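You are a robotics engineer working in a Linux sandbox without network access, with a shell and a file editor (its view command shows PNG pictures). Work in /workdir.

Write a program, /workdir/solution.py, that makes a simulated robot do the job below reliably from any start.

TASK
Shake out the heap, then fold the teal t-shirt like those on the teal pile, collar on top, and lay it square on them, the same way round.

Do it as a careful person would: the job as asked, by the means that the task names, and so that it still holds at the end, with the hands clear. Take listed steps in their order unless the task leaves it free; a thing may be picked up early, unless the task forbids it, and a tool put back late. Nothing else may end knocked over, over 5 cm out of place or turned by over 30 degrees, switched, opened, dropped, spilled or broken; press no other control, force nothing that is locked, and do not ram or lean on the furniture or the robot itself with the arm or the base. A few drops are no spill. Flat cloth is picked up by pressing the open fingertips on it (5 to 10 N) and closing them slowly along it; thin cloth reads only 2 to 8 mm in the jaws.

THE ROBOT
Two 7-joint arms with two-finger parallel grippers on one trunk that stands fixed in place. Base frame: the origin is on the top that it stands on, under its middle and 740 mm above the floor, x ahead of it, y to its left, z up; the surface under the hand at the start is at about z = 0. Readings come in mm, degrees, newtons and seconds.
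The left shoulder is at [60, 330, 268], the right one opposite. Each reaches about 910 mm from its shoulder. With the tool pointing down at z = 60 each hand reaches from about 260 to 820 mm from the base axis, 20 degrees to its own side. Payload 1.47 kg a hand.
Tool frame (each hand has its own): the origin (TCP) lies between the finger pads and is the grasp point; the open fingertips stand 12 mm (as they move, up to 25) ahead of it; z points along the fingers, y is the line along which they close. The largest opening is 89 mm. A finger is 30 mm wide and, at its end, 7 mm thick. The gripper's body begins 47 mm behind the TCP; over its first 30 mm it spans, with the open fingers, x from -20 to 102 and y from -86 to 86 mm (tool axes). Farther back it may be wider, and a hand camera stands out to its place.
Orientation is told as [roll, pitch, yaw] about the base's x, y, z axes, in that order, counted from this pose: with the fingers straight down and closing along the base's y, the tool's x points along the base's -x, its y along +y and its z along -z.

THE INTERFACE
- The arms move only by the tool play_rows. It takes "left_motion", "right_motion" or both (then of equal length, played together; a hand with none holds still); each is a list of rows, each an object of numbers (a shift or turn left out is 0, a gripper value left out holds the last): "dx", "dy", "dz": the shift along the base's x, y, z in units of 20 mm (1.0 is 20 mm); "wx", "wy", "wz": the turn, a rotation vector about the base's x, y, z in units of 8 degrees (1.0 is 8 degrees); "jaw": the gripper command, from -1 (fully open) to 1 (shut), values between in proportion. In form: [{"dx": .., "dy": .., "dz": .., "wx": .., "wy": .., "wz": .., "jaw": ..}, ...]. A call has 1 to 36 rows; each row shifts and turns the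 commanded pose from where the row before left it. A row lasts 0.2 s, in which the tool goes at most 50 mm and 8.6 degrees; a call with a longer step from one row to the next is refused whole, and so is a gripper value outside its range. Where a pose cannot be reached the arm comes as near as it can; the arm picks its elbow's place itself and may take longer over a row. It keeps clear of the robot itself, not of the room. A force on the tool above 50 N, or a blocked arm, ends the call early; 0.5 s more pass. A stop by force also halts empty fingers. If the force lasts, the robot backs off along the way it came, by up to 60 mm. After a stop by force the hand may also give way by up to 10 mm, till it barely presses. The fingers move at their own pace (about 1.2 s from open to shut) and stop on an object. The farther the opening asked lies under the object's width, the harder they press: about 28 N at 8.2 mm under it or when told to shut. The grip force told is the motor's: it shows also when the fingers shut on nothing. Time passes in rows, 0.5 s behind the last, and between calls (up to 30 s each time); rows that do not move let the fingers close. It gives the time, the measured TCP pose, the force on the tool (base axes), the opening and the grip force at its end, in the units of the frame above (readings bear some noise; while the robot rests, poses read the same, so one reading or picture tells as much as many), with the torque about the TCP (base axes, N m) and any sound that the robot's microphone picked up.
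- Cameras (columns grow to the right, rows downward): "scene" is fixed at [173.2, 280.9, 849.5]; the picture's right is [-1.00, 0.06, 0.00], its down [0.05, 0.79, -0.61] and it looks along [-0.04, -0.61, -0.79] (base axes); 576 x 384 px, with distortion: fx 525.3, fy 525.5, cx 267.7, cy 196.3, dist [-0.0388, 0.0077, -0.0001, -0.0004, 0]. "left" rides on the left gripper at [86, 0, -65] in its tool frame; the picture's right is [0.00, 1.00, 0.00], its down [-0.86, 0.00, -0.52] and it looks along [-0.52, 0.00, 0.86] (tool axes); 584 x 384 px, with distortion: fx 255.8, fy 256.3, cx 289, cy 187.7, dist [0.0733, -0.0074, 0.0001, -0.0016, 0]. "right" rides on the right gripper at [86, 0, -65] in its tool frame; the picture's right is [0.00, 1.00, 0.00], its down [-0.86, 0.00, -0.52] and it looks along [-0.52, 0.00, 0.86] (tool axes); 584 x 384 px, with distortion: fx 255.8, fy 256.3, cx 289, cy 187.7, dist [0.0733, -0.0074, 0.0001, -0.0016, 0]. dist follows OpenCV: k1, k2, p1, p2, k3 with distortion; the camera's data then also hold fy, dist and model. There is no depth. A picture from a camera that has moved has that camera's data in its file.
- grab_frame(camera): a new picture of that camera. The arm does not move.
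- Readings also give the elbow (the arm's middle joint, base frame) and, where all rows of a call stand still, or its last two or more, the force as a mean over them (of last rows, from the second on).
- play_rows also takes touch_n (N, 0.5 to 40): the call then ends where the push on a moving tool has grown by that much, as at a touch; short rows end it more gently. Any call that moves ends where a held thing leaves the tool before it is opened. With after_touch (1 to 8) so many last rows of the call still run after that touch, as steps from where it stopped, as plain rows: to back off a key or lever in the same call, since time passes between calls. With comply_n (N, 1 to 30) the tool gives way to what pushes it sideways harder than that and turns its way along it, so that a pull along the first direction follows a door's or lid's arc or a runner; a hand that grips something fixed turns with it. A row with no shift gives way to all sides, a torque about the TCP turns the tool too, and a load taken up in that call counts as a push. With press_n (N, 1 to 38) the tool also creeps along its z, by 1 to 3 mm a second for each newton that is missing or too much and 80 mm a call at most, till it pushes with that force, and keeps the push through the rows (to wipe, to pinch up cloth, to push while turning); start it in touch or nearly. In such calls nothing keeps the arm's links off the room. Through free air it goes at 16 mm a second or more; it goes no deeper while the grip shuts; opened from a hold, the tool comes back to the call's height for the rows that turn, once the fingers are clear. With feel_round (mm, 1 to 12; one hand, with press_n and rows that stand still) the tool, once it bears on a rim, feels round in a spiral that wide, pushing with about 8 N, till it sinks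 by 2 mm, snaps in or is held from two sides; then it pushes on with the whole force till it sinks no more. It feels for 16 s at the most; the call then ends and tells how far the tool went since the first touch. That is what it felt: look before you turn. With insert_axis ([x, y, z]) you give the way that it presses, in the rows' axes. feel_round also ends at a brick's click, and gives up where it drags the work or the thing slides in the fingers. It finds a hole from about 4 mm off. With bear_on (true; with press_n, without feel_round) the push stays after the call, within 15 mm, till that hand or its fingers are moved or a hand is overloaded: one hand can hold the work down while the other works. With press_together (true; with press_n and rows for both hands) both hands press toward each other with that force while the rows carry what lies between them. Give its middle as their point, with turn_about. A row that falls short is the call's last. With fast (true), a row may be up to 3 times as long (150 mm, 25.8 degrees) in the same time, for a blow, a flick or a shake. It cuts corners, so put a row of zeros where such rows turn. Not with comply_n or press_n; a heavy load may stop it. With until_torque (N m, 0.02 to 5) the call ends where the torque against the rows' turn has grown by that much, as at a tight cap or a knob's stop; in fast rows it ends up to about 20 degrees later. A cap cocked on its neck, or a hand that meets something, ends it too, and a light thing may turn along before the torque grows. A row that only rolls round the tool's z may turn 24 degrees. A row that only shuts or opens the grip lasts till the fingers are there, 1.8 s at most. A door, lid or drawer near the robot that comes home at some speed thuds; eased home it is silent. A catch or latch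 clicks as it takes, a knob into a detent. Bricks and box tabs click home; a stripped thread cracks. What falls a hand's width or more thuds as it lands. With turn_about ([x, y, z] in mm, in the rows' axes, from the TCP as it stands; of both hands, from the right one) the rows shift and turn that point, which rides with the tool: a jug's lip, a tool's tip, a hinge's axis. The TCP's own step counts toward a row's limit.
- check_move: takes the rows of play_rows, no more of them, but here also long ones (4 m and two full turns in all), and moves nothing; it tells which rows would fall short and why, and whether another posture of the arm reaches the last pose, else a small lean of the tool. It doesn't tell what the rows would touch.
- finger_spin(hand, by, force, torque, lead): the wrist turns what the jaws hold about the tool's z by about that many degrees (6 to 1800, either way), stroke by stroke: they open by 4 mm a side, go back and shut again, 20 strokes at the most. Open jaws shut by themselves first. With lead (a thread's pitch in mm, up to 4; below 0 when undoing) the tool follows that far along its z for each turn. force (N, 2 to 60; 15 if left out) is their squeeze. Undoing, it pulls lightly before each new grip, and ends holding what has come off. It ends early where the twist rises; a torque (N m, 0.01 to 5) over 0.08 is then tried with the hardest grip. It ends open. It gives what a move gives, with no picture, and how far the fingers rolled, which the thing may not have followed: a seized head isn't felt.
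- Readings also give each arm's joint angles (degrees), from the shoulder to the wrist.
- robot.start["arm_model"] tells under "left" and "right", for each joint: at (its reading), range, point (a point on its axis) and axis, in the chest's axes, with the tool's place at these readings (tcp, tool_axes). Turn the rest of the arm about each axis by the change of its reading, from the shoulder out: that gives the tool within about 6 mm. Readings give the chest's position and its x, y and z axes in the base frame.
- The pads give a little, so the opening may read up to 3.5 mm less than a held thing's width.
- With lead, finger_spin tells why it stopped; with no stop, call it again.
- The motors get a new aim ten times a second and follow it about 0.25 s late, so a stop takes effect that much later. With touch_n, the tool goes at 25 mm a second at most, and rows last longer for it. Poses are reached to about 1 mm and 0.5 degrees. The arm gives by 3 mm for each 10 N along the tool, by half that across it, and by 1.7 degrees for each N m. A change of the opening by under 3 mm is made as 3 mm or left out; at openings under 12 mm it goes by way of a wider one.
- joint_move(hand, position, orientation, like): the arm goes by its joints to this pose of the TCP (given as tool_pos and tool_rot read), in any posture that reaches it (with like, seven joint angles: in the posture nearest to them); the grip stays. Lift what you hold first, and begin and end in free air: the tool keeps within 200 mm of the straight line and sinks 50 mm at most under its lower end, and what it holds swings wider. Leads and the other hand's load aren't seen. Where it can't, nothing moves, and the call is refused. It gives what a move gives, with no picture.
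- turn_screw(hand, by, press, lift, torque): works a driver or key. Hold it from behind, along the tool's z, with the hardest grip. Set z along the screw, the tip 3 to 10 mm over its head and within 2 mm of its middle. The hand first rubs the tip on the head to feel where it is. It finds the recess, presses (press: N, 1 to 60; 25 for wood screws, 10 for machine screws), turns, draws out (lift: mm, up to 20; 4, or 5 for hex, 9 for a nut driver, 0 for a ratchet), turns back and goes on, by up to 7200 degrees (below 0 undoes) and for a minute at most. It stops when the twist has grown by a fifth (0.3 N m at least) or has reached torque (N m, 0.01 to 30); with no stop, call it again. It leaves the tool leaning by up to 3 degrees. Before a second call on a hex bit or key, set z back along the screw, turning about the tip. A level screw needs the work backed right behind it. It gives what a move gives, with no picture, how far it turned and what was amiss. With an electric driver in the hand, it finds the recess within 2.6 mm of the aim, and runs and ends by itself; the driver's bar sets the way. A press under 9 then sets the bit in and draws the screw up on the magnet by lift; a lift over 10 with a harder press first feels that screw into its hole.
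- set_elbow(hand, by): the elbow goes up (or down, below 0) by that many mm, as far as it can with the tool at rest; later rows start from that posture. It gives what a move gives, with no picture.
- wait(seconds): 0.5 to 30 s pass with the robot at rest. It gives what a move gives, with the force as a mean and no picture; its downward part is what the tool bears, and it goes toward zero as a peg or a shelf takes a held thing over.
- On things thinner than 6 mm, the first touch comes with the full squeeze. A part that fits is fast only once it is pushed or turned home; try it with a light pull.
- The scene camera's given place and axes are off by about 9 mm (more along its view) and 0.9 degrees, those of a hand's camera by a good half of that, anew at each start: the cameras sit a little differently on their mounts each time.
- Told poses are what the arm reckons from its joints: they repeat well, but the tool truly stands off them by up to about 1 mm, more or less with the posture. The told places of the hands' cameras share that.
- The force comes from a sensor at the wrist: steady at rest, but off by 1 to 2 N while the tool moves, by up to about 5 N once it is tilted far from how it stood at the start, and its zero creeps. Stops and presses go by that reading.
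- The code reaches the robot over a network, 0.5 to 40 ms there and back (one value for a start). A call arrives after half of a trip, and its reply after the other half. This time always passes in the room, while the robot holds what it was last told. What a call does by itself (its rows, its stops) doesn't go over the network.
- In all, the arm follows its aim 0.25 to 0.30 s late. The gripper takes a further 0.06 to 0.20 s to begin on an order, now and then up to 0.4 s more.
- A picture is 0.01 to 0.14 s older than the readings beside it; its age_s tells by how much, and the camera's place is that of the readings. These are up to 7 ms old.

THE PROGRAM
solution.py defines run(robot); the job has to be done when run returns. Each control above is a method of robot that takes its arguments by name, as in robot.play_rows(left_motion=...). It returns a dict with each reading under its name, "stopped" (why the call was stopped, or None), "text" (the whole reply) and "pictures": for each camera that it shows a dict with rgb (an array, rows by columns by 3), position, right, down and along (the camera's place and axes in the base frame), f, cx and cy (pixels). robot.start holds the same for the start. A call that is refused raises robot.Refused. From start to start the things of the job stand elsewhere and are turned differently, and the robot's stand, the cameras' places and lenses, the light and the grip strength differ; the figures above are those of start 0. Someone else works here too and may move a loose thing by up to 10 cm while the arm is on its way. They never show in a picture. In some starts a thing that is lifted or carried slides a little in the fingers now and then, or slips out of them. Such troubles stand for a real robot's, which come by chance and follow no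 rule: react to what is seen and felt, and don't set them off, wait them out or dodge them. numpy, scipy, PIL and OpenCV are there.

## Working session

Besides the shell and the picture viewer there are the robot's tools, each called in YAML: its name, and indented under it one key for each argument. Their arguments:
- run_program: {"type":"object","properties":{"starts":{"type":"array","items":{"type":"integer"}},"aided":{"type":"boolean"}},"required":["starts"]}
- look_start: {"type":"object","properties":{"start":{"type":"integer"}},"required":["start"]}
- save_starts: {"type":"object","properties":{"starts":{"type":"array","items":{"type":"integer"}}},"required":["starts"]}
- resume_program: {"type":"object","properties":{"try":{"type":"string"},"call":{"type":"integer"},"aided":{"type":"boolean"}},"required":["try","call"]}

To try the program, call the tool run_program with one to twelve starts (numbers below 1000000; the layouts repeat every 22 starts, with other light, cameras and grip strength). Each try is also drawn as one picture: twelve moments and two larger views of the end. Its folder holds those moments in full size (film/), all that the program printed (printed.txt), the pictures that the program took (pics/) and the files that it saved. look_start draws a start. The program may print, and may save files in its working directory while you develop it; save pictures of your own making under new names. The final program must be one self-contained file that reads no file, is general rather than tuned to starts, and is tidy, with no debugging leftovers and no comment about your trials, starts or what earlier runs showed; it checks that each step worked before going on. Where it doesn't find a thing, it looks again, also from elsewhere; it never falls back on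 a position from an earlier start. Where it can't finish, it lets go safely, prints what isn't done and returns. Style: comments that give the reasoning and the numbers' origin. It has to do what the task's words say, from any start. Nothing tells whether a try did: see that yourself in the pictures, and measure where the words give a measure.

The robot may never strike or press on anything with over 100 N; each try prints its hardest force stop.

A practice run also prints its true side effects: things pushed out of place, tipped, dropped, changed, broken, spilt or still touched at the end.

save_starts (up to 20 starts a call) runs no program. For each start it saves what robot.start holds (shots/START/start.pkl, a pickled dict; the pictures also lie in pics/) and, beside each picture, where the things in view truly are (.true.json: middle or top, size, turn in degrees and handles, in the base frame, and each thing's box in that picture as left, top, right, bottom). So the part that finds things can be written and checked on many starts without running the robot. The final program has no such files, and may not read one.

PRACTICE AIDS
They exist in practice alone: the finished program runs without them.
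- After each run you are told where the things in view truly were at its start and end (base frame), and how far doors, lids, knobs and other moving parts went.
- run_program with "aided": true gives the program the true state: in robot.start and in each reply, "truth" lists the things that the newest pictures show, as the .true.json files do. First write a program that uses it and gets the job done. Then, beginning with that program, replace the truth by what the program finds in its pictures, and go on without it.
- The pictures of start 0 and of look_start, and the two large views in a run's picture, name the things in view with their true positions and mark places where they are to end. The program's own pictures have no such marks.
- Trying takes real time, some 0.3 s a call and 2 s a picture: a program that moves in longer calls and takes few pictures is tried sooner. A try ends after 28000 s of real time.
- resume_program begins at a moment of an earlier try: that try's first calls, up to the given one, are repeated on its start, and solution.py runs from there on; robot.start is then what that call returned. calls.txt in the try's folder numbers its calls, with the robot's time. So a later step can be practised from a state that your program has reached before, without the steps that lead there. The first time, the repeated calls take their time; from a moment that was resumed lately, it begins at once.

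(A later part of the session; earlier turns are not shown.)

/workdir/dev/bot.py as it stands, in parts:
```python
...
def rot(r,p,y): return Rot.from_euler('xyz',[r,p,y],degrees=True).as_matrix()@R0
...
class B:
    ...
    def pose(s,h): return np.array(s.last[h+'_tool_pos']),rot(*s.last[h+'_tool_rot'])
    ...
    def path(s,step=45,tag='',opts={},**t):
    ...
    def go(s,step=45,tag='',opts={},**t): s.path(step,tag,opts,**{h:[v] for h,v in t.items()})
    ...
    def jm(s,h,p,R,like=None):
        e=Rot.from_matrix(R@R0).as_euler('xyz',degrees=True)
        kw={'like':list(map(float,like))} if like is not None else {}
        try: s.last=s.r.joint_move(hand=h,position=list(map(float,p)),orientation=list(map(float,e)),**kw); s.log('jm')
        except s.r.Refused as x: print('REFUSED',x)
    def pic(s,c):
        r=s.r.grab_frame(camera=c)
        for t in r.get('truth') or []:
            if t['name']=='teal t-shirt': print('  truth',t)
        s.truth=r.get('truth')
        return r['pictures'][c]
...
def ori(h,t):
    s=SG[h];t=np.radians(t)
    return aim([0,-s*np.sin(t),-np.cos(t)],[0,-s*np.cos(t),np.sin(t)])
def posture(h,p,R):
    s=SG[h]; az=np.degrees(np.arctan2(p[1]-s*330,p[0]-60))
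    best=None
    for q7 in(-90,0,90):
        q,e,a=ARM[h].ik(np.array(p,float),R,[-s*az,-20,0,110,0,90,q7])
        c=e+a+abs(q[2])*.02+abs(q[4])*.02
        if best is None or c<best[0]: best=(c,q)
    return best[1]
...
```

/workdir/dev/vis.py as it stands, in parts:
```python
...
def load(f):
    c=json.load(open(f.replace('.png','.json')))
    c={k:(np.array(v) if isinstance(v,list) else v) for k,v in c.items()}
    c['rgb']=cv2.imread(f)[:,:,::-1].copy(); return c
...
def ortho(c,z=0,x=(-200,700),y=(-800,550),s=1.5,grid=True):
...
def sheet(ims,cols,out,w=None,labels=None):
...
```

View /workdir/pics/b.png

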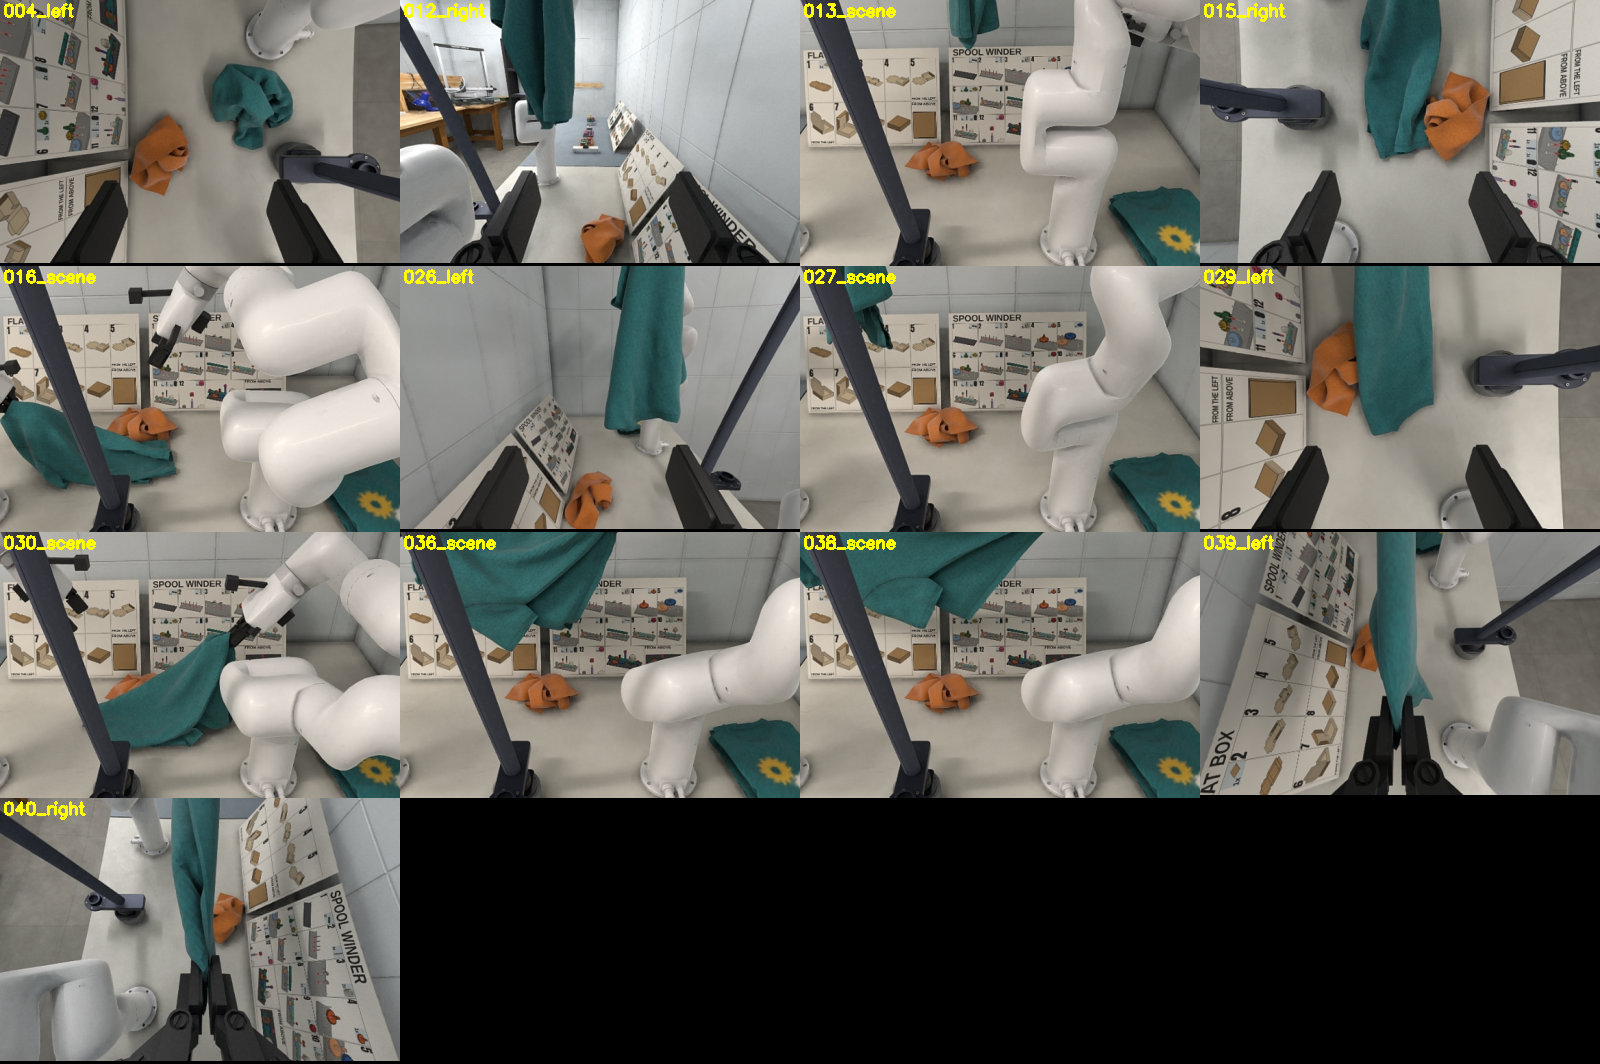

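View /workdir/pics/a.png

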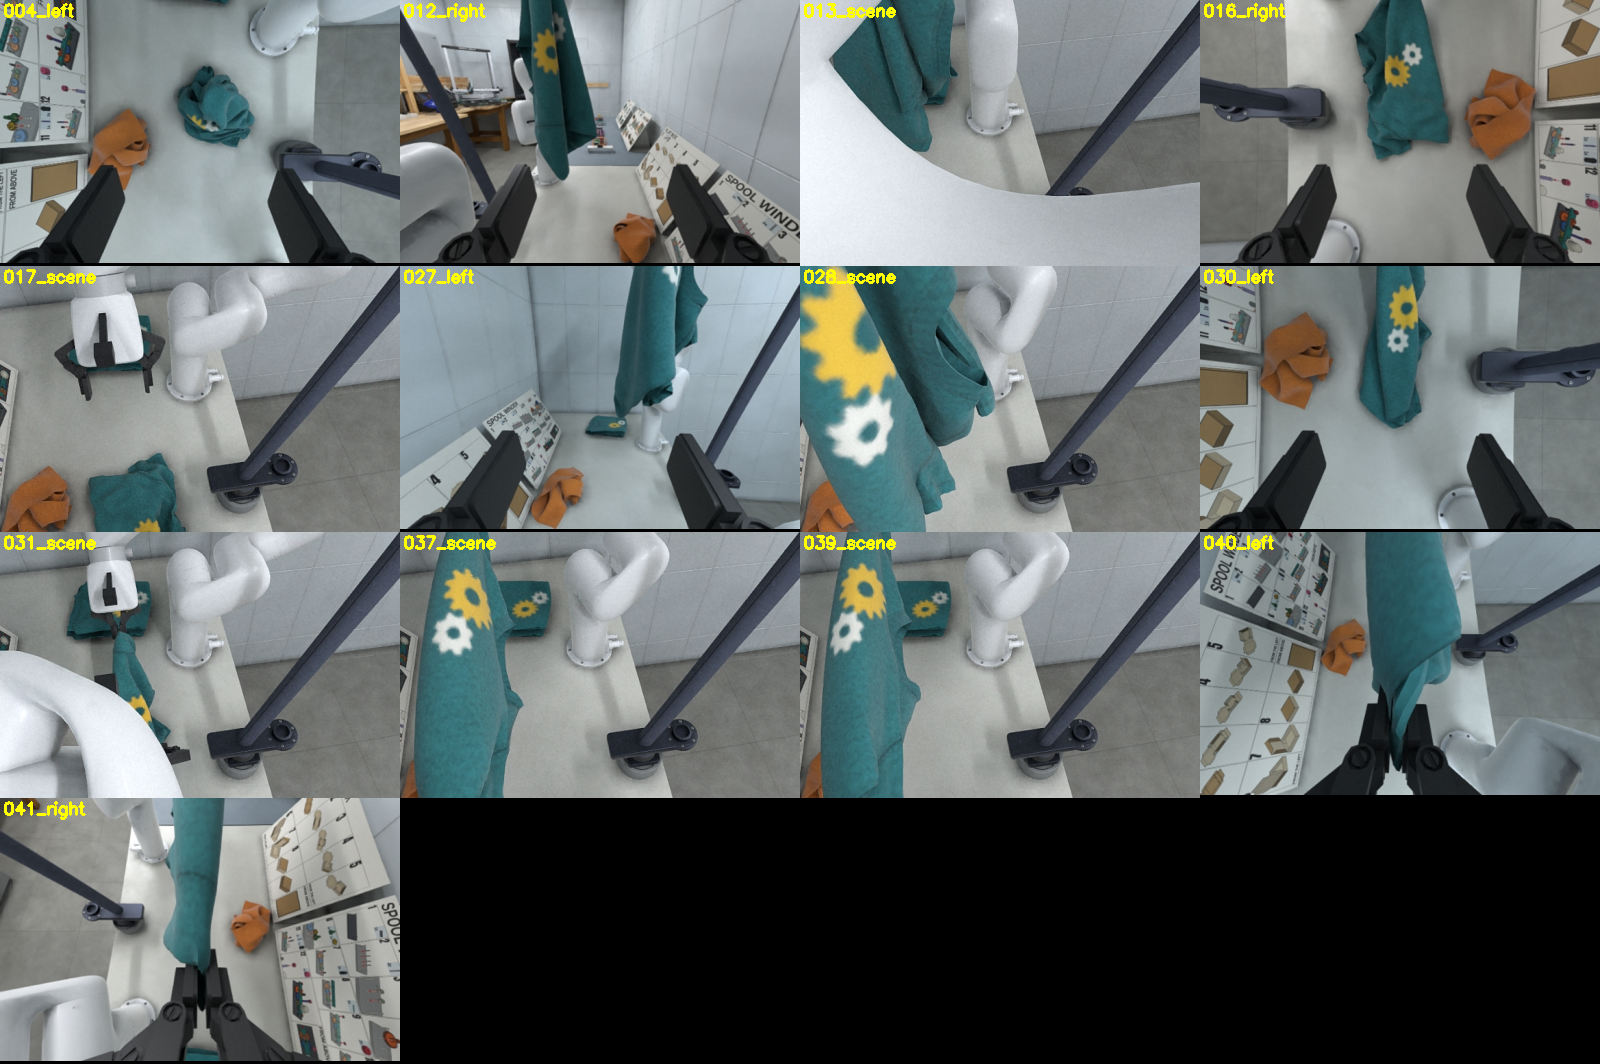

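```bash
cd /workdir; cat > solution.py <<'EOF'
import sys; sys.path.insert(0,'/workdir/dev')
from bot import *
import builtins
def chk(b,h,*ways):
    p0,Ra=b.pose(h); rows=[]
    for p,R in ways:
        dp=np.array(p)-p0; w=Rot.from_matrix(R@Ra.T).as_rotvec(degrees=True)
        rows.append(dict(zip(K,map(float,np.r_[dp/20,w/8])))); p0,Ra=np.array(p,float),R
    return b.r.check_move(**{h+'_motion':rows})['text'][:170].replace('\n',' ')
def tilt(d,t,R):
    d=np.array([d[0],d[1],0.]);d/=np.linalg.norm(d)
    return Rot.from_rotvec(np.cross([0,0,-1.],d)*np.radians(t)).as_matrix()@R
def run(robot):
    sys.stdout=open('log.txt','w')
    b=B(robot)
    for h,p,R in(('right',[330,-300,420],ori('right',31)),('left',[300,60,520],ori('left',31))):
        b.jm(h,p,R,posture(h,p,R))
    b.pic('left');b.pic('right')
    b.go(left=([330,330,450],ori('left',31)),right=([330,-330,450],ori('right',0)))
    b.pic('left');b.pic('right')
    b.go(left=([350,170,350],ori('left',0)),right=([350,-250,350],ori('right',0)))
    if os.getcwd().endswith('t6'):
      for yaw in (90,180,135):
        for x,y,z in [(60,170,480),(60,170,250),(60,170,25),(110,170,25),(110,240,25),(150,240,25),(200,240,25),(200,290,330),(200,290,25),(100,240,480),(60,107,25),(100,50,25)]:
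            for t in (0,20,35,50):
                R=tilt([60-x,330-y],t,rot(0,0,yaw))
                r=chk(b,'left',([(x+350)/2,170,max(z,150)],tilt([60-x,330-y],t/2,rot(0,0,yaw))),([x,y,z],R))
                print(yaw,(x,y,z),t,r)
                if 'short' not in r: break
      b.go(right=([480,-330,350],None))
      for x,y,z in [(110,-240,25),(150,-240,25),(60,-170,25),(150,-300,25)]:
            for t in (0,15,30):
                r=chk(b,'left',([250,-100,200],rot(0,0,90)),([x,y,z],tilt([0,-1],t,rot(0,0,90))))
                print('opp',(x,y,z),t,r)
    sys.stdout.flush()
EOF
```

```text
(no output)
```

run_program:
  starts: [6,3,7]

```text
start 6: the program ran to its end; ended at 14 s after 77 calls; force stops 0; side effects: none; picture: runs/008_start6/film.png
truly, at the start (base frame, mm): teal t-shirt middle [120.0, -152.0, 35.0], its own corners (two of the hem, then the upper outer ends) [[144.0, -213.0, 1.0], [97.0, -162.0, 1.0], [130.0, -45.0, 1.0], [159.0, -128.0, 1.0]], the middle of its top edge [141.0, -137.0, 77.0], 17% lying open; towel middle [337.0, -29.0, 27.0], its own corners [[277.0, -28.0, 1.0], [339.0, -98.0, 19.0], [274.0, -50.0, 50.0], [343.0, 95.0, 1.0]], 22% lying open; winder leaflet middle [535.0, -243.0, 133.0], turned -90.0 degrees; folded teal t-shirt middle [90.0, -571.0, 31.0], turned -80.0 degrees; box leaflet middle [535.0, 207.0, 133.0], turned -90.0 degrees; folded teal t-shirt middle [101.0, -559.0, 10.0], turned -83.0 degrees
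truly, at the end (base frame, mm): teal t-shirt middle [120.0, -152.0, 35.0], its own corners (two of the hem, then the upper outer ends) [[144.0, -213.0, 1.0], [97.0, -162.0, 1.0], [130.0, -45.0, 1.0], [159.0, -128.0, 1.0]], the middle of its top edge [141.0, -137.0, 77.0], 17% lying open; winder leaflet middle [535.0, -243.0, 133.0], turned -90.0 degrees; box leaflet middle [535.0, 207.0, 133.0], turned -90.0 degrees; towel middle [337.0, -29.0, 27.0], its own corners [[277.0, -28.0, 1.0], [339.0, -98.0, 19.0], [274.0, -50.0, 50.0], [343.0, 95.0, 1.0]], 22% lying open

start 3: the program ran to its end; ended at 13 s after 8 calls; force stops 0; side effects: none; picture: runs/008_start3/film.png
truly, at the start (base frame, mm): teal t-shirt middle [210.0, -227.0, 36.0], its own corners (two of the hem, then the upper outer ends) [[137.0, -223.0, 3.0], [222.0, -206.0, 20.0], [226.0, -328.0, 1.0], [156.0, -150.0, 1.0]], the middle of its top edge [303.0, -275.0, 3.0], 17% lying open; towel middle [437.0, -129.0, 27.0], its own corners [[377.0, -128.0, 1.0], [439.0, -198.0, 19.0], [374.0, -150.0, 50.0], [443.0, -5.0, 1.0]], 22% lying open; folded teal t-shirt middle [172.0, -565.0, 31.0], turned -66.0 degrees; folded teal t-shirt middle [180.0, -557.0, 10.0], turned -68.0 degrees; box leaflet middle [635.0, 107.0, 133.0], turned -90.0 degrees; winder leaflet middle [635.0, -343.0, 133.0], turned -90.0 degrees
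truly, at the end (base frame, mm): teal t-shirt middle [210.0, -227.0, 36.0], its own corners (two of the hem, then the upper outer ends) [[137.0, -223.0, 3.0], [222.0, -206.0, 20.0], [226.0, -328.0, 1.0], [156.0, -150.0, 1.0]], the middle of its top edge [303.0, -275.0, 3.0], 17% lying open; towel middle [437.0, -129.0, 27.0], its own corners [[377.0, -128.0, 1.0], [439.0, -198.0, 19.0], [374.0, -150.0, 50.0], [443.0, -5.0, 1.0]], 22% lying open; box leaflet middle [635.0, 107.0, 133.0], turned -90.0 degrees; winder leaflet middle [635.0, -343.0, 133.0], turned -90.0 degrees

start 7: the program ran to its end; ended at 8 s after 8 calls; force stops 0; side effects: none; picture: runs/008_start7/film.png
truly, at the start (base frame, mm): teal t-shirt middle [192.0, -16.0, 35.0], its own corners (two of the hem, then the upper outer ends) [[168.0, 45.0, 1.0], [215.0, -6.0, 1.0], [182.0, -123.0, 1.0], [153.0, -40.0, 1.0]], the middle of its top edge [171.0, -31.0, 77.0], 17% lying open; box leaflet middle [635.0, 307.0, 133.0], turned -90.0 degrees; towel middle [437.0, 71.0, 27.0], its own corners [[377.0, 72.0, 1.0], [439.0, 2.0, 19.0], [374.0, 50.0, 50.0], [443.0, 195.0, 1.0]], 22% lying open; folded teal t-shirt middle [284.0, -364.0, 31.0], turned -85.0 degrees; winder leaflet middle [635.0, -143.0, 133.0], turned -90.0 degrees; folded teal t-shirt middle [296.0, -355.0, 10.0], turned -88.0 degrees
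truly, at the end (base frame, mm): teal t-shirt middle [192.0, -16.0, 35.0], its own corners (two of the hem, then the upper outer ends) [[168.0, 45.0, 1.0], [215.0, -6.0, 1.0], [182.0, -123.0, 1.0], [153.0, -40.0, 1.0]], the middle of its top edge [171.0, -31.0, 77.0], 17% lying open; folded teal t-shirt middle [284.0, -364.0, 31.0], turned -85.0 degrees; towel middle [437.0, 71.0, 27.0], its own corners [[377.0, 72.0, 1.0], [439.0, 2.0, 19.0], [374.0, 50.0, 50.0], [443.0, 195.0, 1.0]], 22% lying open; folded teal t-shirt middle [296.0, -355.0, 10.0], turned -88.0 degrees; winder leaflet middle [635.0, -143.0, 133.0], turned -90.0 degrees; box leaflet middle [635.0, 307.0, 133.0], turned -90.0 degrees
```

```bash
cd /workdir; grep -v '^ ' runs/008_start6/log.txt | sed 's/left hand would fall short: //' | cut -c1-150; cd dev; python3 -c "
from vis import *
ims=[]
for s in (6,3,7):
    fs=[f for f in sorted(glob.glob(f'../runs/008_start{s}/pics/*.png')) if '000_' not in f]
    for f in fs[2:4]: ims.append(ortho(load(f),x=(-200,850),y=(-100,1000) if 'left' in f else (-950,150),s=2))
sheet([ims[i] for i in (0,2,4,1,3,5)],3,'../pics/a.png')"
```

```text
[3|5.4] jm 
[4|7.7] jm 
[6|9.8]  
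[8|12.1]  
90 (60, 170, 480) 0 every row is in reach
90 (60, 170, 250) 0 every row is in reach
90 (60, 170, 25) 0 row 2 (row 2: joint 2, 4 at its end (1 is at the shoulder); short by 49.0 mm and 0.0 degrees; another posture of the arm reaches th
90 (60, 170, 25) 20 every row is in reach
90 (110, 170, 25) 0 row 2 (row 2: joint 4 at its end (1 is at the shoulder); short by 18.0 mm and 0.0 degrees; another posture of the arm reaches the 
90 (110, 170, 25) 20 every row is in reach
90 (110, 240, 25) 0 row 2 (row 2: joint 2, 4 at its end (1 is at the shoulder); short by 78.0 mm and 0.0 degrees; no clear posture reaches the last po
90 (110, 240, 25) 20 every row is in reach
90 (150, 240, 25) 0 row 2 (row 2: joint 2, 4 at its end (1 is at the shoulder); short by 53.0 mm and 0.0 degrees; another posture of the arm reaches t
90 (150, 240, 25) 20 every row is in reach
90 (200, 240, 25) 0 row 2 (row 2: joint 4 at its end (1 is at the shoulder); short by 11.0 mm and 0.0 degrees; another posture of the arm reaches the 
90 (200, 240, 25) 20 every row is in reach
90 (200, 290, 330) 0 every row is in reach
90 (200, 290, 25) 0 row 2 (row 2: joint 4 at its end (1 is at the shoulder); short by 43.0 mm and 0.0 degrees; no clear posture reaches the last pose 
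90 (200, 290, 25) 20 every row is in reach
90 (100, 240, 480) 0 every row is in reach
90 (60, 107, 25) 0 every row is in reach
90 (100, 50, 25) 0 every row is in reach
180 (60, 170, 480) 0 every row is in reach
180 (60, 170, 250) 0 every row is in reach
180 (60, 170, 25) 0 row 2 (row 2: joint 2, 4 at its end (1 is at the shoulder); short by 49.0 mm and 0.0 degrees; another posture of the arm reaches t
180 (60, 170, 25) 20 every row is in reach
180 (110, 170, 25) 0 row 2 (row 2: joint 4 at its end (1 is at the shoulder); short by 18.0 mm and 0.0 degrees; another posture of the arm reaches the
180 (110, 170, 25) 20 every row is in reach
180 (110, 240, 25) 0 row 2 (row 2: joint 2, 4 at its end (1 is at the shoulder); short by 78.0 mm and 0.0 degrees; no clear posture reaches the last p
180 (110, 240, 25) 20 row 2 (row 2: the arm would meet the robot's body; short by 47.0 mm and 2.0 degrees; no clear posture reaches the last pose from
180 (110, 240, 25) 35 row 2 (row 2: the arm would meet the robot's body; short by 37.0 mm and 3.0 degrees; no clear posture reaches the last pose from
180 (110, 240, 25) 50 row 2 (row 2: the arm would meet the robot's body; short by 26.0 mm and 4.0 degrees; no clear posture reaches the last pose from
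180 (150, 240, 25) 0 row 2 (row 2: joint 2, 4 at its end (1 is at the shoulder); short by 52.0 mm and 0.0 degrees; no clear posture reaches the last p
180 (150, 240, 25) 20 every row is in reach
180 (200, 240, 25) 0 row 2 (row 2: joint 4 at its end (1 is at the shoulder); short by 11.0 mm and 0.0 degrees; another posture of the arm reaches the
180 (200, 240, 25) 20 every row is in reach
180 (200, 290, 330) 0 every row is in reach
180 (200, 290, 25) 0 row 2 (row 2: joint 2, 4 at its end (1 is at the shoulder); short by 37.0 mm and 0.0 degrees; another posture of the arm reaches 
180 (200, 290, 25) 20 every row is in reach
180 (100, 240, 480) 0 every row is in reach
180 (60, 107, 25) 0 every row is in reach
180 (100, 50, 25) 0 every row is in reach
135 (60, 170, 480) 0 every row is in reach
135 (60, 170, 250) 0 every row is in reach
135 (60, 170, 25) 0 row 2 (row 2: joint 2, 4 at its end (1 is at the shoulder); short by 49.0 mm and 0.0 degrees; another posture of the arm reaches t
135 (60, 170, 25) 20 every row is in reach
135 (110, 170, 25) 0 row 2 (row 2: joint 4 at its end (1 is at the shoulder); short by 17.0 mm and 0.0 degrees; another posture of the arm reaches the
135 (110, 170, 25) 20 every row is in reach
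135 (110, 240, 25) 0 row 2 (row 2: joint 2, 4 at its end (1 is at the shoulder); short by 78.0 mm and 0.0 degrees; no clear posture reaches the last p
135 (110, 240, 25) 20 every row is in reach
135 (150, 240, 25) 0 row 2 (row 2: joint 2, 4 at its end (1 is at the shoulder); short by 52.0 mm and 0.0 degrees; another posture of the arm reaches 
135 (150, 240, 25) 20 every row is in reach
135 (200, 240, 25) 0 row 2 (row 2: joint 4 at its end (1 is at the shoulder); short by 11.0 mm and 0.0 degrees; another posture of the arm reaches the
135 (200, 240, 25) 20 every row is in reach
135 (200, 290, 330) 0 every row is in reach
135 (200, 290, 25) 0 row 2 (row 2: joint 2, 4 at its end (1 is at the shoulder); short by 37.0 mm and 0.0 degrees; another posture of the arm reaches 
135 (200, 290, 25) 20 every row is in reach
135 (100, 240, 480) 0 every row is in reach
135 (60, 107, 25) 0 every row is in reach
135 (100, 50, 25) 0 every row is in reach
[19|14.4]  
opp (110, -240, 25) 0 row 2 (row 2: the arm would meet the robot's body; short by 62.0 mm and 0.0 degrees; no clear posture reaches the last pose from
opp (110, -240, 25) 15 row 2 (row 2: the arm would meet the robot's body; short by 51.0 mm and 2.0 degrees; no clear posture reaches the last pose fro
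opp (110, -240, 25) 30 row 2 (row 2: the arm would meet the robot's body; short by 22.0 mm and 3.0 degrees; no clear posture reaches the last pose fro
opp (150, -240, 25) 0 row 2 (row 2: the arm would meet the robot's body; short by 3.0 mm and 0.0 degrees; no clear posture reaches the last pose from 
opp (150, -240, 25) 15 every row is in reach
opp (150, -240, 25) 30 every row is in reach
opp (60, -170, 25) 0 row 2 (row 2: the arm would meet the other arm; short by 36.0 mm and 0.0 degrees; no clear posture reaches the last pose from her
opp (60, -170, 25) 15 every row is in reach
opp (60, -170, 25) 30 every row is in reach
opp (150, -300, 25) 0 row 2 (row 2: the arm would meet the robot's body; short by 59.0 mm and 0.0 degrees; no clear posture reaches the last pose from
opp (150, -300, 25) 15 row 2 (row 2: the arm would meet the robot's body; short by 58.0 mm and 3.0 degrees; no clear posture reaches the last pose fro
opp (150, -300, 25) 30 row 2 (row 2: the arm would meet the robot's body; short by 59.0 mm and 6.0 degrees; no clear posture reaches the last pose fro
```

View /workdir/pics/a.png

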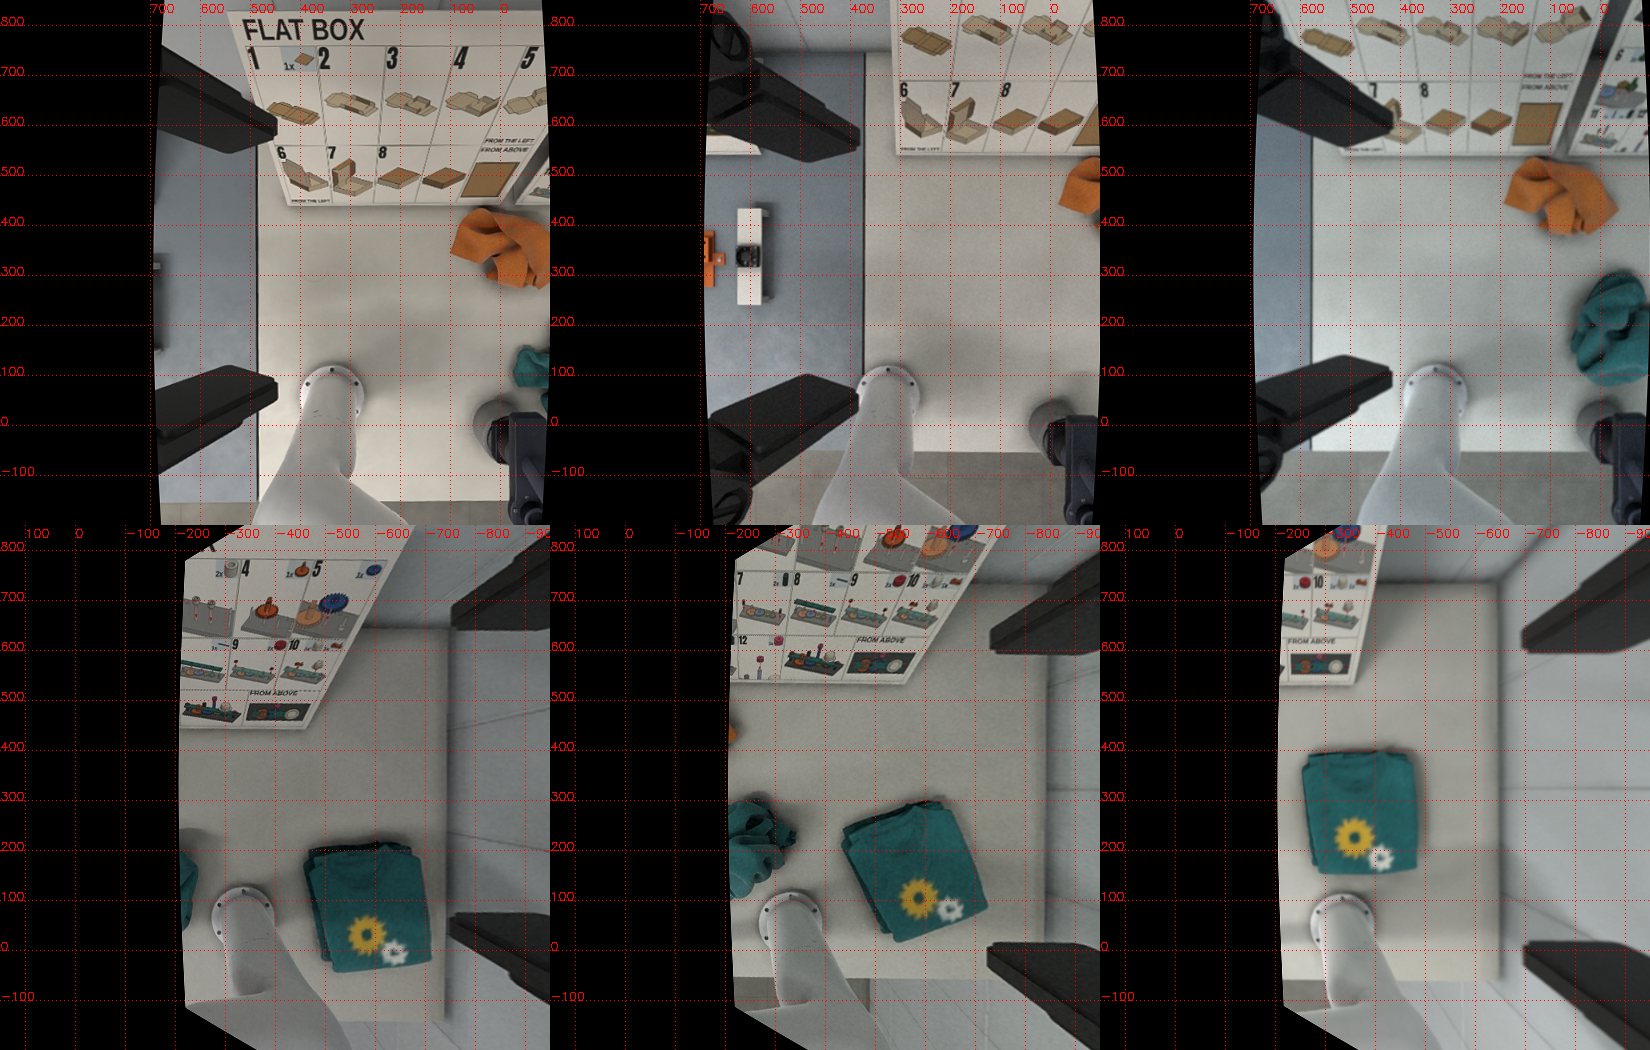

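```bash
cd /workdir/dev; cat > a_base.py <<'EOF'
import cv2
import numpy as np
from scipy import ndimage as ndi
from scipy.optimize import least_squares
from scipy.spatial.transform import Rotation

SIDE = {"left": 1, "right": -1}
OTHER = {"left": "right", "right": "left"}
HANDS = ("left", "right")
OPEN = 88.8
DOWN = np.diag([-1.0, 1.0, -1.0])
CAM_AT = np.array([86.0, 0.0, -65.0])
CAM_AXES = np.array([[0, 1, 0], [-0.8556, 0, -0.5176], [-0.5176, 0, 0.8556]]).T
UP = np.array([0.0, 0.0, 1.0])


def note(*a):
    pass


def unit(v):
    v = np.asarray(v, float)
    return v / max(np.linalg.norm(v), 1e-9)


def heading(v):
    return np.degrees(np.arctan2(v[1], v[0]))


def way(angle):
    return np.array([np.cos(np.radians(angle)), np.sin(np.radians(angle))])


def wrap(angle):
    return (angle + 180.0) % 360.0 - 180.0


def at(xy, z):
    return np.array([xy[0], xy[1], z], float)


def turned(rotvec):
    return Rotation.from_rotvec(rotvec, degrees=True).as_matrix()


class Pose:
    """A tool pose: place, yaw about the vertical (not wrapped, so that a path knows which way the wrist
    winds) and lean, a level vector that says to where and by how many degrees the fingers swing from straight down."""

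    def __init__(self, p, yaw, lean=(0.0, 0.0)):
        self.p, self.yaw, self.lean = np.array(p, float), float(yaw), np.array(lean, float)

    def axes(self):
        return turned([self.lean[1], -self.lean[0], 0]) @ turned([0, 0, self.yaw]) @ DOWN

    def but(self, p=None, z=None, yaw=None, lean=None, by=None):
        q = Pose(self.p if p is None else p, self.yaw if yaw is None else yaw, self.lean if lean is None else lean)
        if z is not None:
            q.p[2] = z
        if by is not None:
            q.p += by
        return q

    def toward(self, other, s):
        return Pose(self.p + s * (other.p - self.p), self.yaw + s * (other.yaw - self.yaw),
                    self.lean + s * (other.lean - self.lean))

    @staticmethod
    def of(p, axes, near_yaw):
        z = axes[:, 2]
        lean = unit(z[:2]) * np.degrees(np.arccos(np.clip(-z[2], -1, 1)))
        y = (turned([-lean[1], lean[0], 0]) @ axes)[:, 1]
        return Pose(p, near_yaw + wrap(heading(y) - 90 - near_yaw), lean)

    def __repr__(self):
        return f"<{np.round(self.p)} {self.yaw:.0f} {np.round(self.lean)}>"


class Chain:
    """One arm's kinematics, from the model in robot.start."""

    def __init__(self, model, chest):
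        self.zero = np.array(model["at"])
        self.axis = np.array([unit(a) for a in model["axis"]])
        self.point = np.array(model["point"]) + chest
        self.tcp = np.array(model["tcp"]) + chest
        self.tool = np.array(model["tool_axes"]).T
        self.range = np.array(model["range"])
        self.foot = self.point[0, :2]

    def forward(self, q):
        turn, shift, axes, points = np.eye(3), np.zeros(3), [], []
        for a, p, r in zip(self.axis, self.point, turned(self.axis * (q - self.zero)[:, None])):
            axes.append(turn @ a)
            points.append(turn @ p + shift)
            shift, turn = shift + turn @ (p - r @ p), turn @ r
        return turn @ self.tcp + shift, turn @ self.tool, np.array(axes), np.array(points)

    def inverse(self, pose):
        """Joint angles with the elbow up and the upper arm untwisted."""
        sense = self.axis[0, 2]
        bearing = heading(pose.p[:2] - self.foot)
        q = np.array([sense * bearing, -20, 0, 120, 0, 80, wrap(bearing - pose.yaw + 180) * -1.0], float)
        q[6] = np.clip(wrap(pose.yaw - bearing - 180), -170, 170)
        for _ in range(60):
            p, axes, spin, points = self.forward(q)
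            miss = np.r_[pose.p - p, 200 * Rotation.from_matrix(pose.axes() @ axes.T).as_rotvec(), -50 * np.radians(q[2])]
            jac = np.vstack([np.cross(spin, p - points).T, 200 * spin.T, 50 * np.eye(7)[2]])
            step = np.linalg.solve(jac.T @ jac + 50 * np.eye(7), jac.T @ miss)
            q = np.clip(q + np.degrees(step * min(1, 0.25 / np.abs(step).max())), *self.range.T)
        return q, np.linalg.norm(miss[:6])


class Arms:
    """Moves the two hands and keeps the poses that they were last told."""

    def __init__(self, robot):
        self.robot, self.reply = robot, robot.start
        chest = np.array(robot.start["chest position"])
        self.chain = {h: Chain(robot.start["arm_model"][h], chest) for h in HANDS}
        self.pose = {}
        for h in HANDS:
            self.pose[h] = self.measured(h)

    def measured(self, hand):
        p = np.array(self.reply[hand + "_tool_pos"])
        axes = Rotation.from_euler("xyz", self.reply[hand + "_tool_rot"], degrees=True).as_matrix() @ DOWN
        near = self.pose[hand].yaw if hand in self.pose else 0.0
        return Pose.of(p, axes, near)

    def gap(self, hand):
        return self.reply[hand + "_finger_gap"]

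    def force(self, hand):
        return np.array(self.reply[hand + "_contact_force"])

    def play(self, rows, **options):
        self.reply = self.robot.play_rows(**{h + "_motion": r for h, r in rows.items()}, **options)
        note("play", self, len(next(iter(rows.values()))), options)
        return self.reply["stopped"]

    def move(self, paths, gaps=None, step=45.0, together=True, **options):
        """Plays lists of poses. Together, the hands pass their n-th poses at the same moment."""
        paths = {h: [self.pose[h]] + (list(p) if isinstance(p, (list, tuple)) else [p]) for h, p in paths.items()}
        turn_step = 8.0 * max(1.0, step / 45.0)

        def count(a, b):
            turn = np.hypot(b.yaw - a.yaw, np.linalg.norm(b.lean - a.lean))
            turn = max(turn, np.degrees(Rotation.from_matrix(b.axes() @ a.axes().T).magnitude()))
            return int(max(1, np.ceil(np.linalg.norm(b.p - a.p) / step), np.ceil(turn / turn_step)))

        counts = {h: [count(a, b) for a, b in zip(p, p[1:])] for h, p in paths.items()}
        if together:
            counts = dict.fromkeys(paths, np.max(list(counts.values()), axis=0))
        stops = {h: [p[0]] + [a.toward(b, (i + 1) / n) for a, b, n in zip(p, p[1:], counts[h]) for i in range(n)]
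                 for h, p in paths.items()}
        total = max(map(len, stops.values()))
        rows = {}
        for h, poses in stops.items():
            poses += poses[-1:] * (total - len(poses))
            rows[h] = [row(a, b) for a, b in zip(poses, poses[1:])]
            if gaps and h in gaps:
                rows[h][0]["jaw"] = jaw(gaps[h])
        for i in range(0, total - 1, 36):
            stopped = self.play({h: r[i:i + 36] for h, r in rows.items()}, **options)
            arrived = not stopped
            for h in rows:
                self.pose[h] = stops[h][min(i + 36, total - 1)]
                real = self.measured(h)
                off = np.linalg.norm(real.p - self.pose[h].p)
                if stopped or "press_n" in options or f"{h} hand out of reach" in self.reply["text"]:
                    self.pose[h] = real
                    arrived &= off < 12 or "press_n" in options
            if stopped:
                return False
        return arrived

    def swing(self, hand, pose):
        """Goes by the joints into a posture with the elbow up."""
        like, _ = self.chain[hand].inverse(pose)
        angles = Rotation.from_matrix(pose.axes() @ DOWN).as_euler("xyz", degrees=True)
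        try:
            self.reply = self.robot.joint_move(hand=hand, position=pose.p.tolist(), orientation=angles.tolist(),
                                               like=like.tolist())
        except self.robot.Refused as why:
            note("refused", hand, pose, why)
            return self.move({hand: pose})
        self.pose[hand] = pose
        self.pose[hand] = self.measured(hand)
        note("swing", self, np.round(like))
        return not self.reply["stopped"]

    def fingers(self, gaps):
        self.play({h: [{"jaw": jaw(g)}] for h, g in gaps.items()})

    def look(self, camera):
        reply = self.robot.grab_frame(camera=camera)
        view = View(reply["pictures"][camera])
        note("look", view, reply.get("truth"))
        return view


def jaw(gap):
    return float(np.clip(1 - 2 * gap / OPEN, -1, 1))


def row(a, b):
    turn = Rotation.from_matrix(b.axes() @ a.axes().T).as_rotvec(degrees=True)
    return dict(zip(("dx", "dy", "dz", "wx", "wy", "wz"), map(float, np.r_[(b.p - a.p) / 20, turn / 8])))
EOF
cat > b_view.py <<'EOF'
from a_base import *


class View:
    """A picture with its camera."""

    def __init__(self, picture):
        self.raw = picture
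        self.rgb = np.asarray(picture["rgb"])
        self.at = np.array(picture["position"], float)
        self.axes = np.array([picture["right"], picture["down"], picture["along"]], float)
        self.lens = np.array([[picture["f"], 0, picture["cx"]], [0, picture.get("fy", picture["f"]), picture["cy"]], [0, 0, 1.0]])
        self.dist = np.array(picture.get("dist", np.zeros(5)), float)

    def pixel(self, points):
        c = (np.asarray(points, float) - self.at) @ self.axes.T
        depth = np.maximum(c[..., 2], 1e-3)
        x, y = c[..., 0] / depth, c[..., 1] / depth
        k1, k2, p1, p2, k3 = self.dist
        r2 = np.minimum(x * x + y * y, 3.0)
        grow = 1 + r2 * (k1 + r2 * (k2 + r2 * k3))
        u = x * grow + 2 * p1 * x * y + p2 * (r2 + 2 * x * x)
        v = y * grow + p1 * (r2 + 2 * y * y) + 2 * p2 * x * y
        return np.stack([u * self.lens[0, 0] + self.lens[0, 2], v * self.lens[1, 1] + self.lens[1, 2]], -1)

    def rays(self, pixels):
        flat = cv2.undistortPoints(np.asarray(pixels, float).reshape(-1, 1, 2), self.lens, self.dist).reshape(-1, 2)
        return np.c_[flat, np.ones(len(flat))] @ self.axes

    def on_level(self, pixels, z):
        rays = self.rays(pixels)
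        return (self.at + rays * ((z - self.at[2]) / np.minimum(rays[:, 2], -1e-3))[:, None])[:, :2]

    def teal(self):
        f = cv2.GaussianBlur(self.rgb.astype(np.float32), (0, 0), 0.7)
        return (f[..., 1] - f[..., 0]) / (f[..., 1] + f[..., 0] + 20)

    def orange(self):
        f = cv2.GaussianBlur(self.rgb.astype(np.float32), (0, 0), 0.7)
        return (f[..., 0] - f[..., 1]) / (f[..., 1] + f[..., 0] + 20)

    def plan(self, values, z=3.0, fill=0.0):
        """The picture's values as a map of the table."""
        uv = self.pixel(np.dstack([MAP_X, MAP_Y, np.broadcast_to(z, MAP_X.shape)])).astype(np.float32)
        return cv2.remap(values, uv[..., 0], uv[..., 1], cv2.INTER_LINEAR, borderValue=fill)


CELL = 2.0
MAP_X, MAP_Y = np.meshgrid(np.arange(-160, 700, CELL), np.arange(-800, 640, CELL), indexing="ij")


def cells(xy):
    return (np.asarray(xy, float) - [MAP_X[0, 0], MAP_Y[0, 0]]) / CELL


def places(mask):
    return np.c_[MAP_X[mask], MAP_Y[mask]]


def patches(mask, least):
    labels, n = ndi.label(ndi.binary_opening(mask, iterations=1))
    sizes = ndi.sum(mask, labels, np.arange(1, n + 1)) * CELL ** 2
    return [ndi.binary_fill_holes(labels == i + 1) for i in np.argsort(-sizes) if sizes[i] >= least]


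def outline(mask):
    ring = max(cv2.findContours(mask.astype(np.uint8), cv2.RETR_EXTERNAL, cv2.CHAIN_APPROX_NONE)[0], key=len)[:, 0, ::-1]
    return ring * CELL + [MAP_X[0, 0], MAP_Y[0, 0]]


import a_base
a_base.View = View
EOF
cat > dbg.py <<'EOF'
import time, pickle, os, sys, numpy as np
import a_base
T0=time.time(); N=[0]; TRUTH=[None]; LOG=[None]
def note(tag,*a):
    if LOG[0] is None: LOG[0]=open('log.txt','w',buffering=1)
    f=LOG[0]
    if tag in('play','swing'):
        l=a[0].reply
        print(f"[{time.time()-T0:.0f}|{l['clock']}] {tag}",*a[1:],file=f)
        for h in('left','right'): print('    ',h[0],a[0].measured(h),'F',l[h+'_contact_force'],'gap',l[h+'_finger_gap'],l[h+'_grip_force'],[round(x) for x in l[h+'_joint angles']],file=f)
        ex=[x for x in l['text'].split('\n') if not x.startswith(('left_','right_','chest','clock','left joints','right joints'))]
        if ex: print('  !! ',ex,file=f)
    elif tag=='look':
        N[0]+=1; TRUTH[0]=a[1]
        pickle.dump((a[0].raw,a[1]),open(f'v{N[0]:03d}.pkl','wb'))
        t=[t for t in a[1] or [] if t['name']=='teal t-shirt']
        print('look',N[0],*( [t[0]['own_corners'],'neck',t[0]['neck'],t[0]['lies_open']] if t else []),file=f)
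    else: print('#',tag,*[np.round(x,1) if isinstance(x,(np.ndarray,float)) else x for x in a],file=f)
def truth(name):
    t=[t for t in TRUTH[0] or [] if t['name']==name]
    return t[0] if t else None
def start_no(): return int(os.getcwd().split('start')[-1].split('_')[0])
a_base.note=note
EOF
python3 -c "
import pickle,types
from a_base import *
D=pickle.load(open('/workdir/shots/0/start.pkl','rb'))
a=Arms(types.SimpleNamespace(start=D))
for h,P in(('left',Pose([280,190,40],90)),('left',Pose([300,60,520],90,(0,-31))),('right',Pose([330,-300,420],-90,(0,31))),('right',Pose([300,-100,40],-150)),('left',Pose([300,100,40],200))):
    q,e=a.chain[h].inverse(P); print(q.round(),e, Pose.of(P.p,P.axes(),0),P.axes()[:,2].round(2))
"
```

```text
[ 33. -16.   0. 171.  -0.  25. -57.] 1.8970298102583945e-13 <[280. 190.  40.] 90 [0. 0.]> [ 0.  0. -1.]
[ 31. -31.  -0. 106.  26.  88. -56.] 1.7846694042631815e-13 <[300.  60. 520.] 90 [  0. -31.]> [ 0.   -0.52 -0.86]
[ -22.  -35.    0.  120.   30.  105. -107.] 2.0981629049718811e-13 <[ 330. -300.  420.] -90 [ 0. 31.]> [ 0.    0.52 -0.86]
[ 44.  -3.   0. 157.   0.  25.  14.] 4.299869389888587e-13 <[ 300. -100.   40.] -150 [0. 0.]> [ 0.  0. -1.]
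[ 44.  -2.   0. 157.  -0.  25.  64.] 2.1371182174916298e-13 <[300. 100.  40.] -160 [0. 0.]> [ 0.  0. -1.]
```

```bash
cd /workdir/dev; python3 - <<'EOF'
s=open('a_base.py').read()
s=s.replace("""        q = np.array([sense * bearing, -20, 0, 120, 0, 80, wrap(bearing - pose.yaw + 180) * -1.0], float)
        q[6] = np.clip(wrap(pose.yaw - bearing - 180), -170, 170)
""","""        q = np.array([sense * bearing, -20, 0, 120, 0, 80, -sense * wrap(pose.yaw - bearing - 180)])
""")
open('a_base.py','w').write(s)
EOF
cat > exp1.py <<'EOF'
import dbg
from b_view import *
note=dbg.note
FOOT={h:np.array([60.,330*SIDE[h]]) for h in HANDS}
def inward(h,p,t=0): return Pose(p,90*SIDE[h],(0,-SIDE[h]*t))
def grasp_pose(h,xy,out,want=None):
    """tool x along +-out"""
    d=np.array(xy)-FOOT[h]; r=np.linalg.norm(d); mid=heading(d)+180*SIDE[h]
    ys=[y for y in heading(out)+180*np.arange(-4,5) if abs(y-mid)<150]
    yaw=min(ys,key=lambda y:abs(y-(want if want is not None else 90*SIDE[h])))
    lean=np.zeros(2)
    if r<235:
        u=way(yaw); c=-u@d/r
        lean=u*np.sign(c)*min(25,(235-r)/4.3/max(abs(c),.3))*(abs(c)>.3)
    t=np.radians(np.linalg.norm(lean))
    return Pose(at(xy,23.5*np.cos(t)+15*np.sin(t)),yaw,lean)
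def pinch(A,G,gap=60,clear=12,extra={}):
    paths={h:[A.pose[h].but(lean=g.lean,yaw=(A.pose[h].yaw+g.yaw)/2,p=(A.pose[h].p+g.but(z=max(160,A.pose[h].p[2]-60)).p)/2),g.but(z=130),g.but(by=[0,0,clear])] for h,g in G.items()}
    A.move(paths,gaps={h:gap for h in G})
    A.move({h:g.but(by=[0,0,3]) for h,g in G.items()},step=12)
    A.play({h:[{},{},{'jaw':1},{}] for h in G},press_n=5)
    for h in G: A.pose[h]=A.measured(h)
def shirt(v,near,z=4):
    ps=patches(v.plan(v.teal(),z)>.22,3000)
    return min(ps,key=lambda m:np.linalg.norm(places(m)-near,axis=1).min()+.3*np.linalg.norm(places(m).mean(0)-near))
def tip_of(m,score):
    P=outline(m); Q=places(m)
    dens=ndi.uniform_filter(m.astype(float),25)[tuple(cells(P).round().astype(int).T)]
    i=np.argmax(score(P)+150*(.5-dens)); tip=P[i]
    return tip,unit(tip-Q[np.linalg.norm(Q-tip,axis=1)<50].mean(0))
def shake(A,hs,n=3):
    A.play({h:[{'dz':-4},{'dz':4}]*n+[{}] for h in hs},fast=True)
TOP=Pose([290,170,540],90,(0,-31))
def park_r(): return Pose([330,-400,400],-90,(0,20))
def run(robot):
    A=Arms(robot)
    A.swing('right',park_r()); A.swing('left',TOP)
    v=A.look('left'); lx=dbg.truth('box leaflet')['centre'][0]-96
    tw=patches(v.plan(v.orange(),25)>.15,3000)[0]; c=places(tw).mean(0); note('towel',c,dbg.truth('towel')['centre'])
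    g=Pose(at(c,36),90)
    A.move({'left':[g.but(z=300),g.but(z=120),g]}); A.fingers({'left':0})
    park=np.array([lx-150,450])
    A.move({'left':[g.but(z=130,by=[-30,0,0]),g.but(p=at(park,130)),g.but(p=at(park,45))]}); A.fingers({'left':88})
    A.move({'left':[g.but(p=at(park,200)),Pose([250,-20,380],90,(0,-31))]})
    v=A.look('left')
    m=shirt(v,[180,-130],15); cen=places(m).mean(0)
    tip,u=tip_of(m,lambda P:np.linalg.norm(P-cen,axis=1)-1e3*((P[:,0]<110)|(np.linalg.norm(P-FOOT['right'],axis=1)<190)|(np.linalg.norm(P-FOOT['left'],axis=1)<270)))
    pinch(A,{'left':grasp_pose('left',tip-22*u,u)})
    h='left'; x0=min(300,lx-170)
    for k in range(2):
        s=SIDE[h];o=OTHER[h]
        A.move({h:[inward(h,A.pose[h].p*[1,1,0]+[20,0,330]),inward(h,[x0,-s*60,720],65)],o:[A.pose[o].but(by=[20,-s*60,100]),inward(o,[330,-s*380,400],20)]},gaps={o:88})
        shake(A,[h])
        A.move({h:[inward(h,[x0,-s*200,600],60),inward(h,[x0,s*280,170],15)],o:[inward(o,[330,-s*400,400],20),inward(o,[x0,-s*60,380],31)]})
        v=A.look(o); m=shirt(v,[x0,s*130]); hp=A.pose[h].p
        tip,u=tip_of(m,lambda P:np.linalg.norm(P-hp[:2],axis=1)-1e3*(s*P[:,1]>180)); note('tip',tip,u,np.linalg.norm(at(tip,0)-hp))
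        pinch(A,{o:grasp_pose(o,tip-22*u,u)})
        if k==0: A.move({o:A.pose[o].but(by=[0,0,60]),h:A.pose[h].but(by=[0,0,1])},gaps={h:88}); A.play({h:[{}]*2})
        h=o
    d=np.linalg.norm(at(tip,0)-hp)
    def stretch_lay(d,x_a,x_b,z_a,z_b=30,xh=300):
        A.move({h:[inward(h,A.pose[h].p*[1,1,0]+[0,0,250]),inward(h,[xh,SIDE[h]*(d/2-30),520],0)] for h in HANDS})
        A.move({h:A.pose[h].but(by=[0,SIDE[h]*110,0]) for h in HANDS},step=5,touch_n=1.5)
        A.move({h:A.pose[h].but(by=[0,-SIDE[h]*8,0]) for h in HANDS})
        shake(A,HANDS); A.look('scene')
        A.move({h:[A.pose[h].but(p=[x,A.pose[h].p[1],z],lean=l) for x,z,l in((x_a,z_a,(0,0)),(x_b,z_b+10,(-10,SIDE[h]*15) if x_b<250 else (0,0)))] for h in HANDS},step=35)
        A.fingers({h:50 for h in HANDS})
        A.move({'left':[A.pose['left'].but(z=200),TOP],'right':[A.pose['right'].but(z=200),park_r()]},gaps={h:88 for h in HANDS})
    stretch_lay(d,lx-10,150,330)
    v=A.look('left')
    t=dbg.truth('teal t-shirt'); m=shirt(v,[300,0]); Q=places(m)
    H=sorted([np.array(p) for p in t['own_corners'][:2]],key=lambda p:-p[1])
    G={}
    for h,p in zip(HANDS,H):
        u=unit(p[:2]-Q[np.linalg.norm(Q-p[:2],axis=1)<50].mean(0)); G[h]=grasp_pose(h,p[:2]-22*u,u)
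    if np.linalg.norm(H[0]-H[1])<200: return
    pinch(A,G)
    stretch_lay(300,50,lx+10,480,70)
    A.look('left');A.look('scene')
EOF
cd ..; cat > solution.py <<'EOF'
import sys; sys.path.insert(0,'/workdir/dev')
from exp1 import run
EOF
```

```text
(no output)
```

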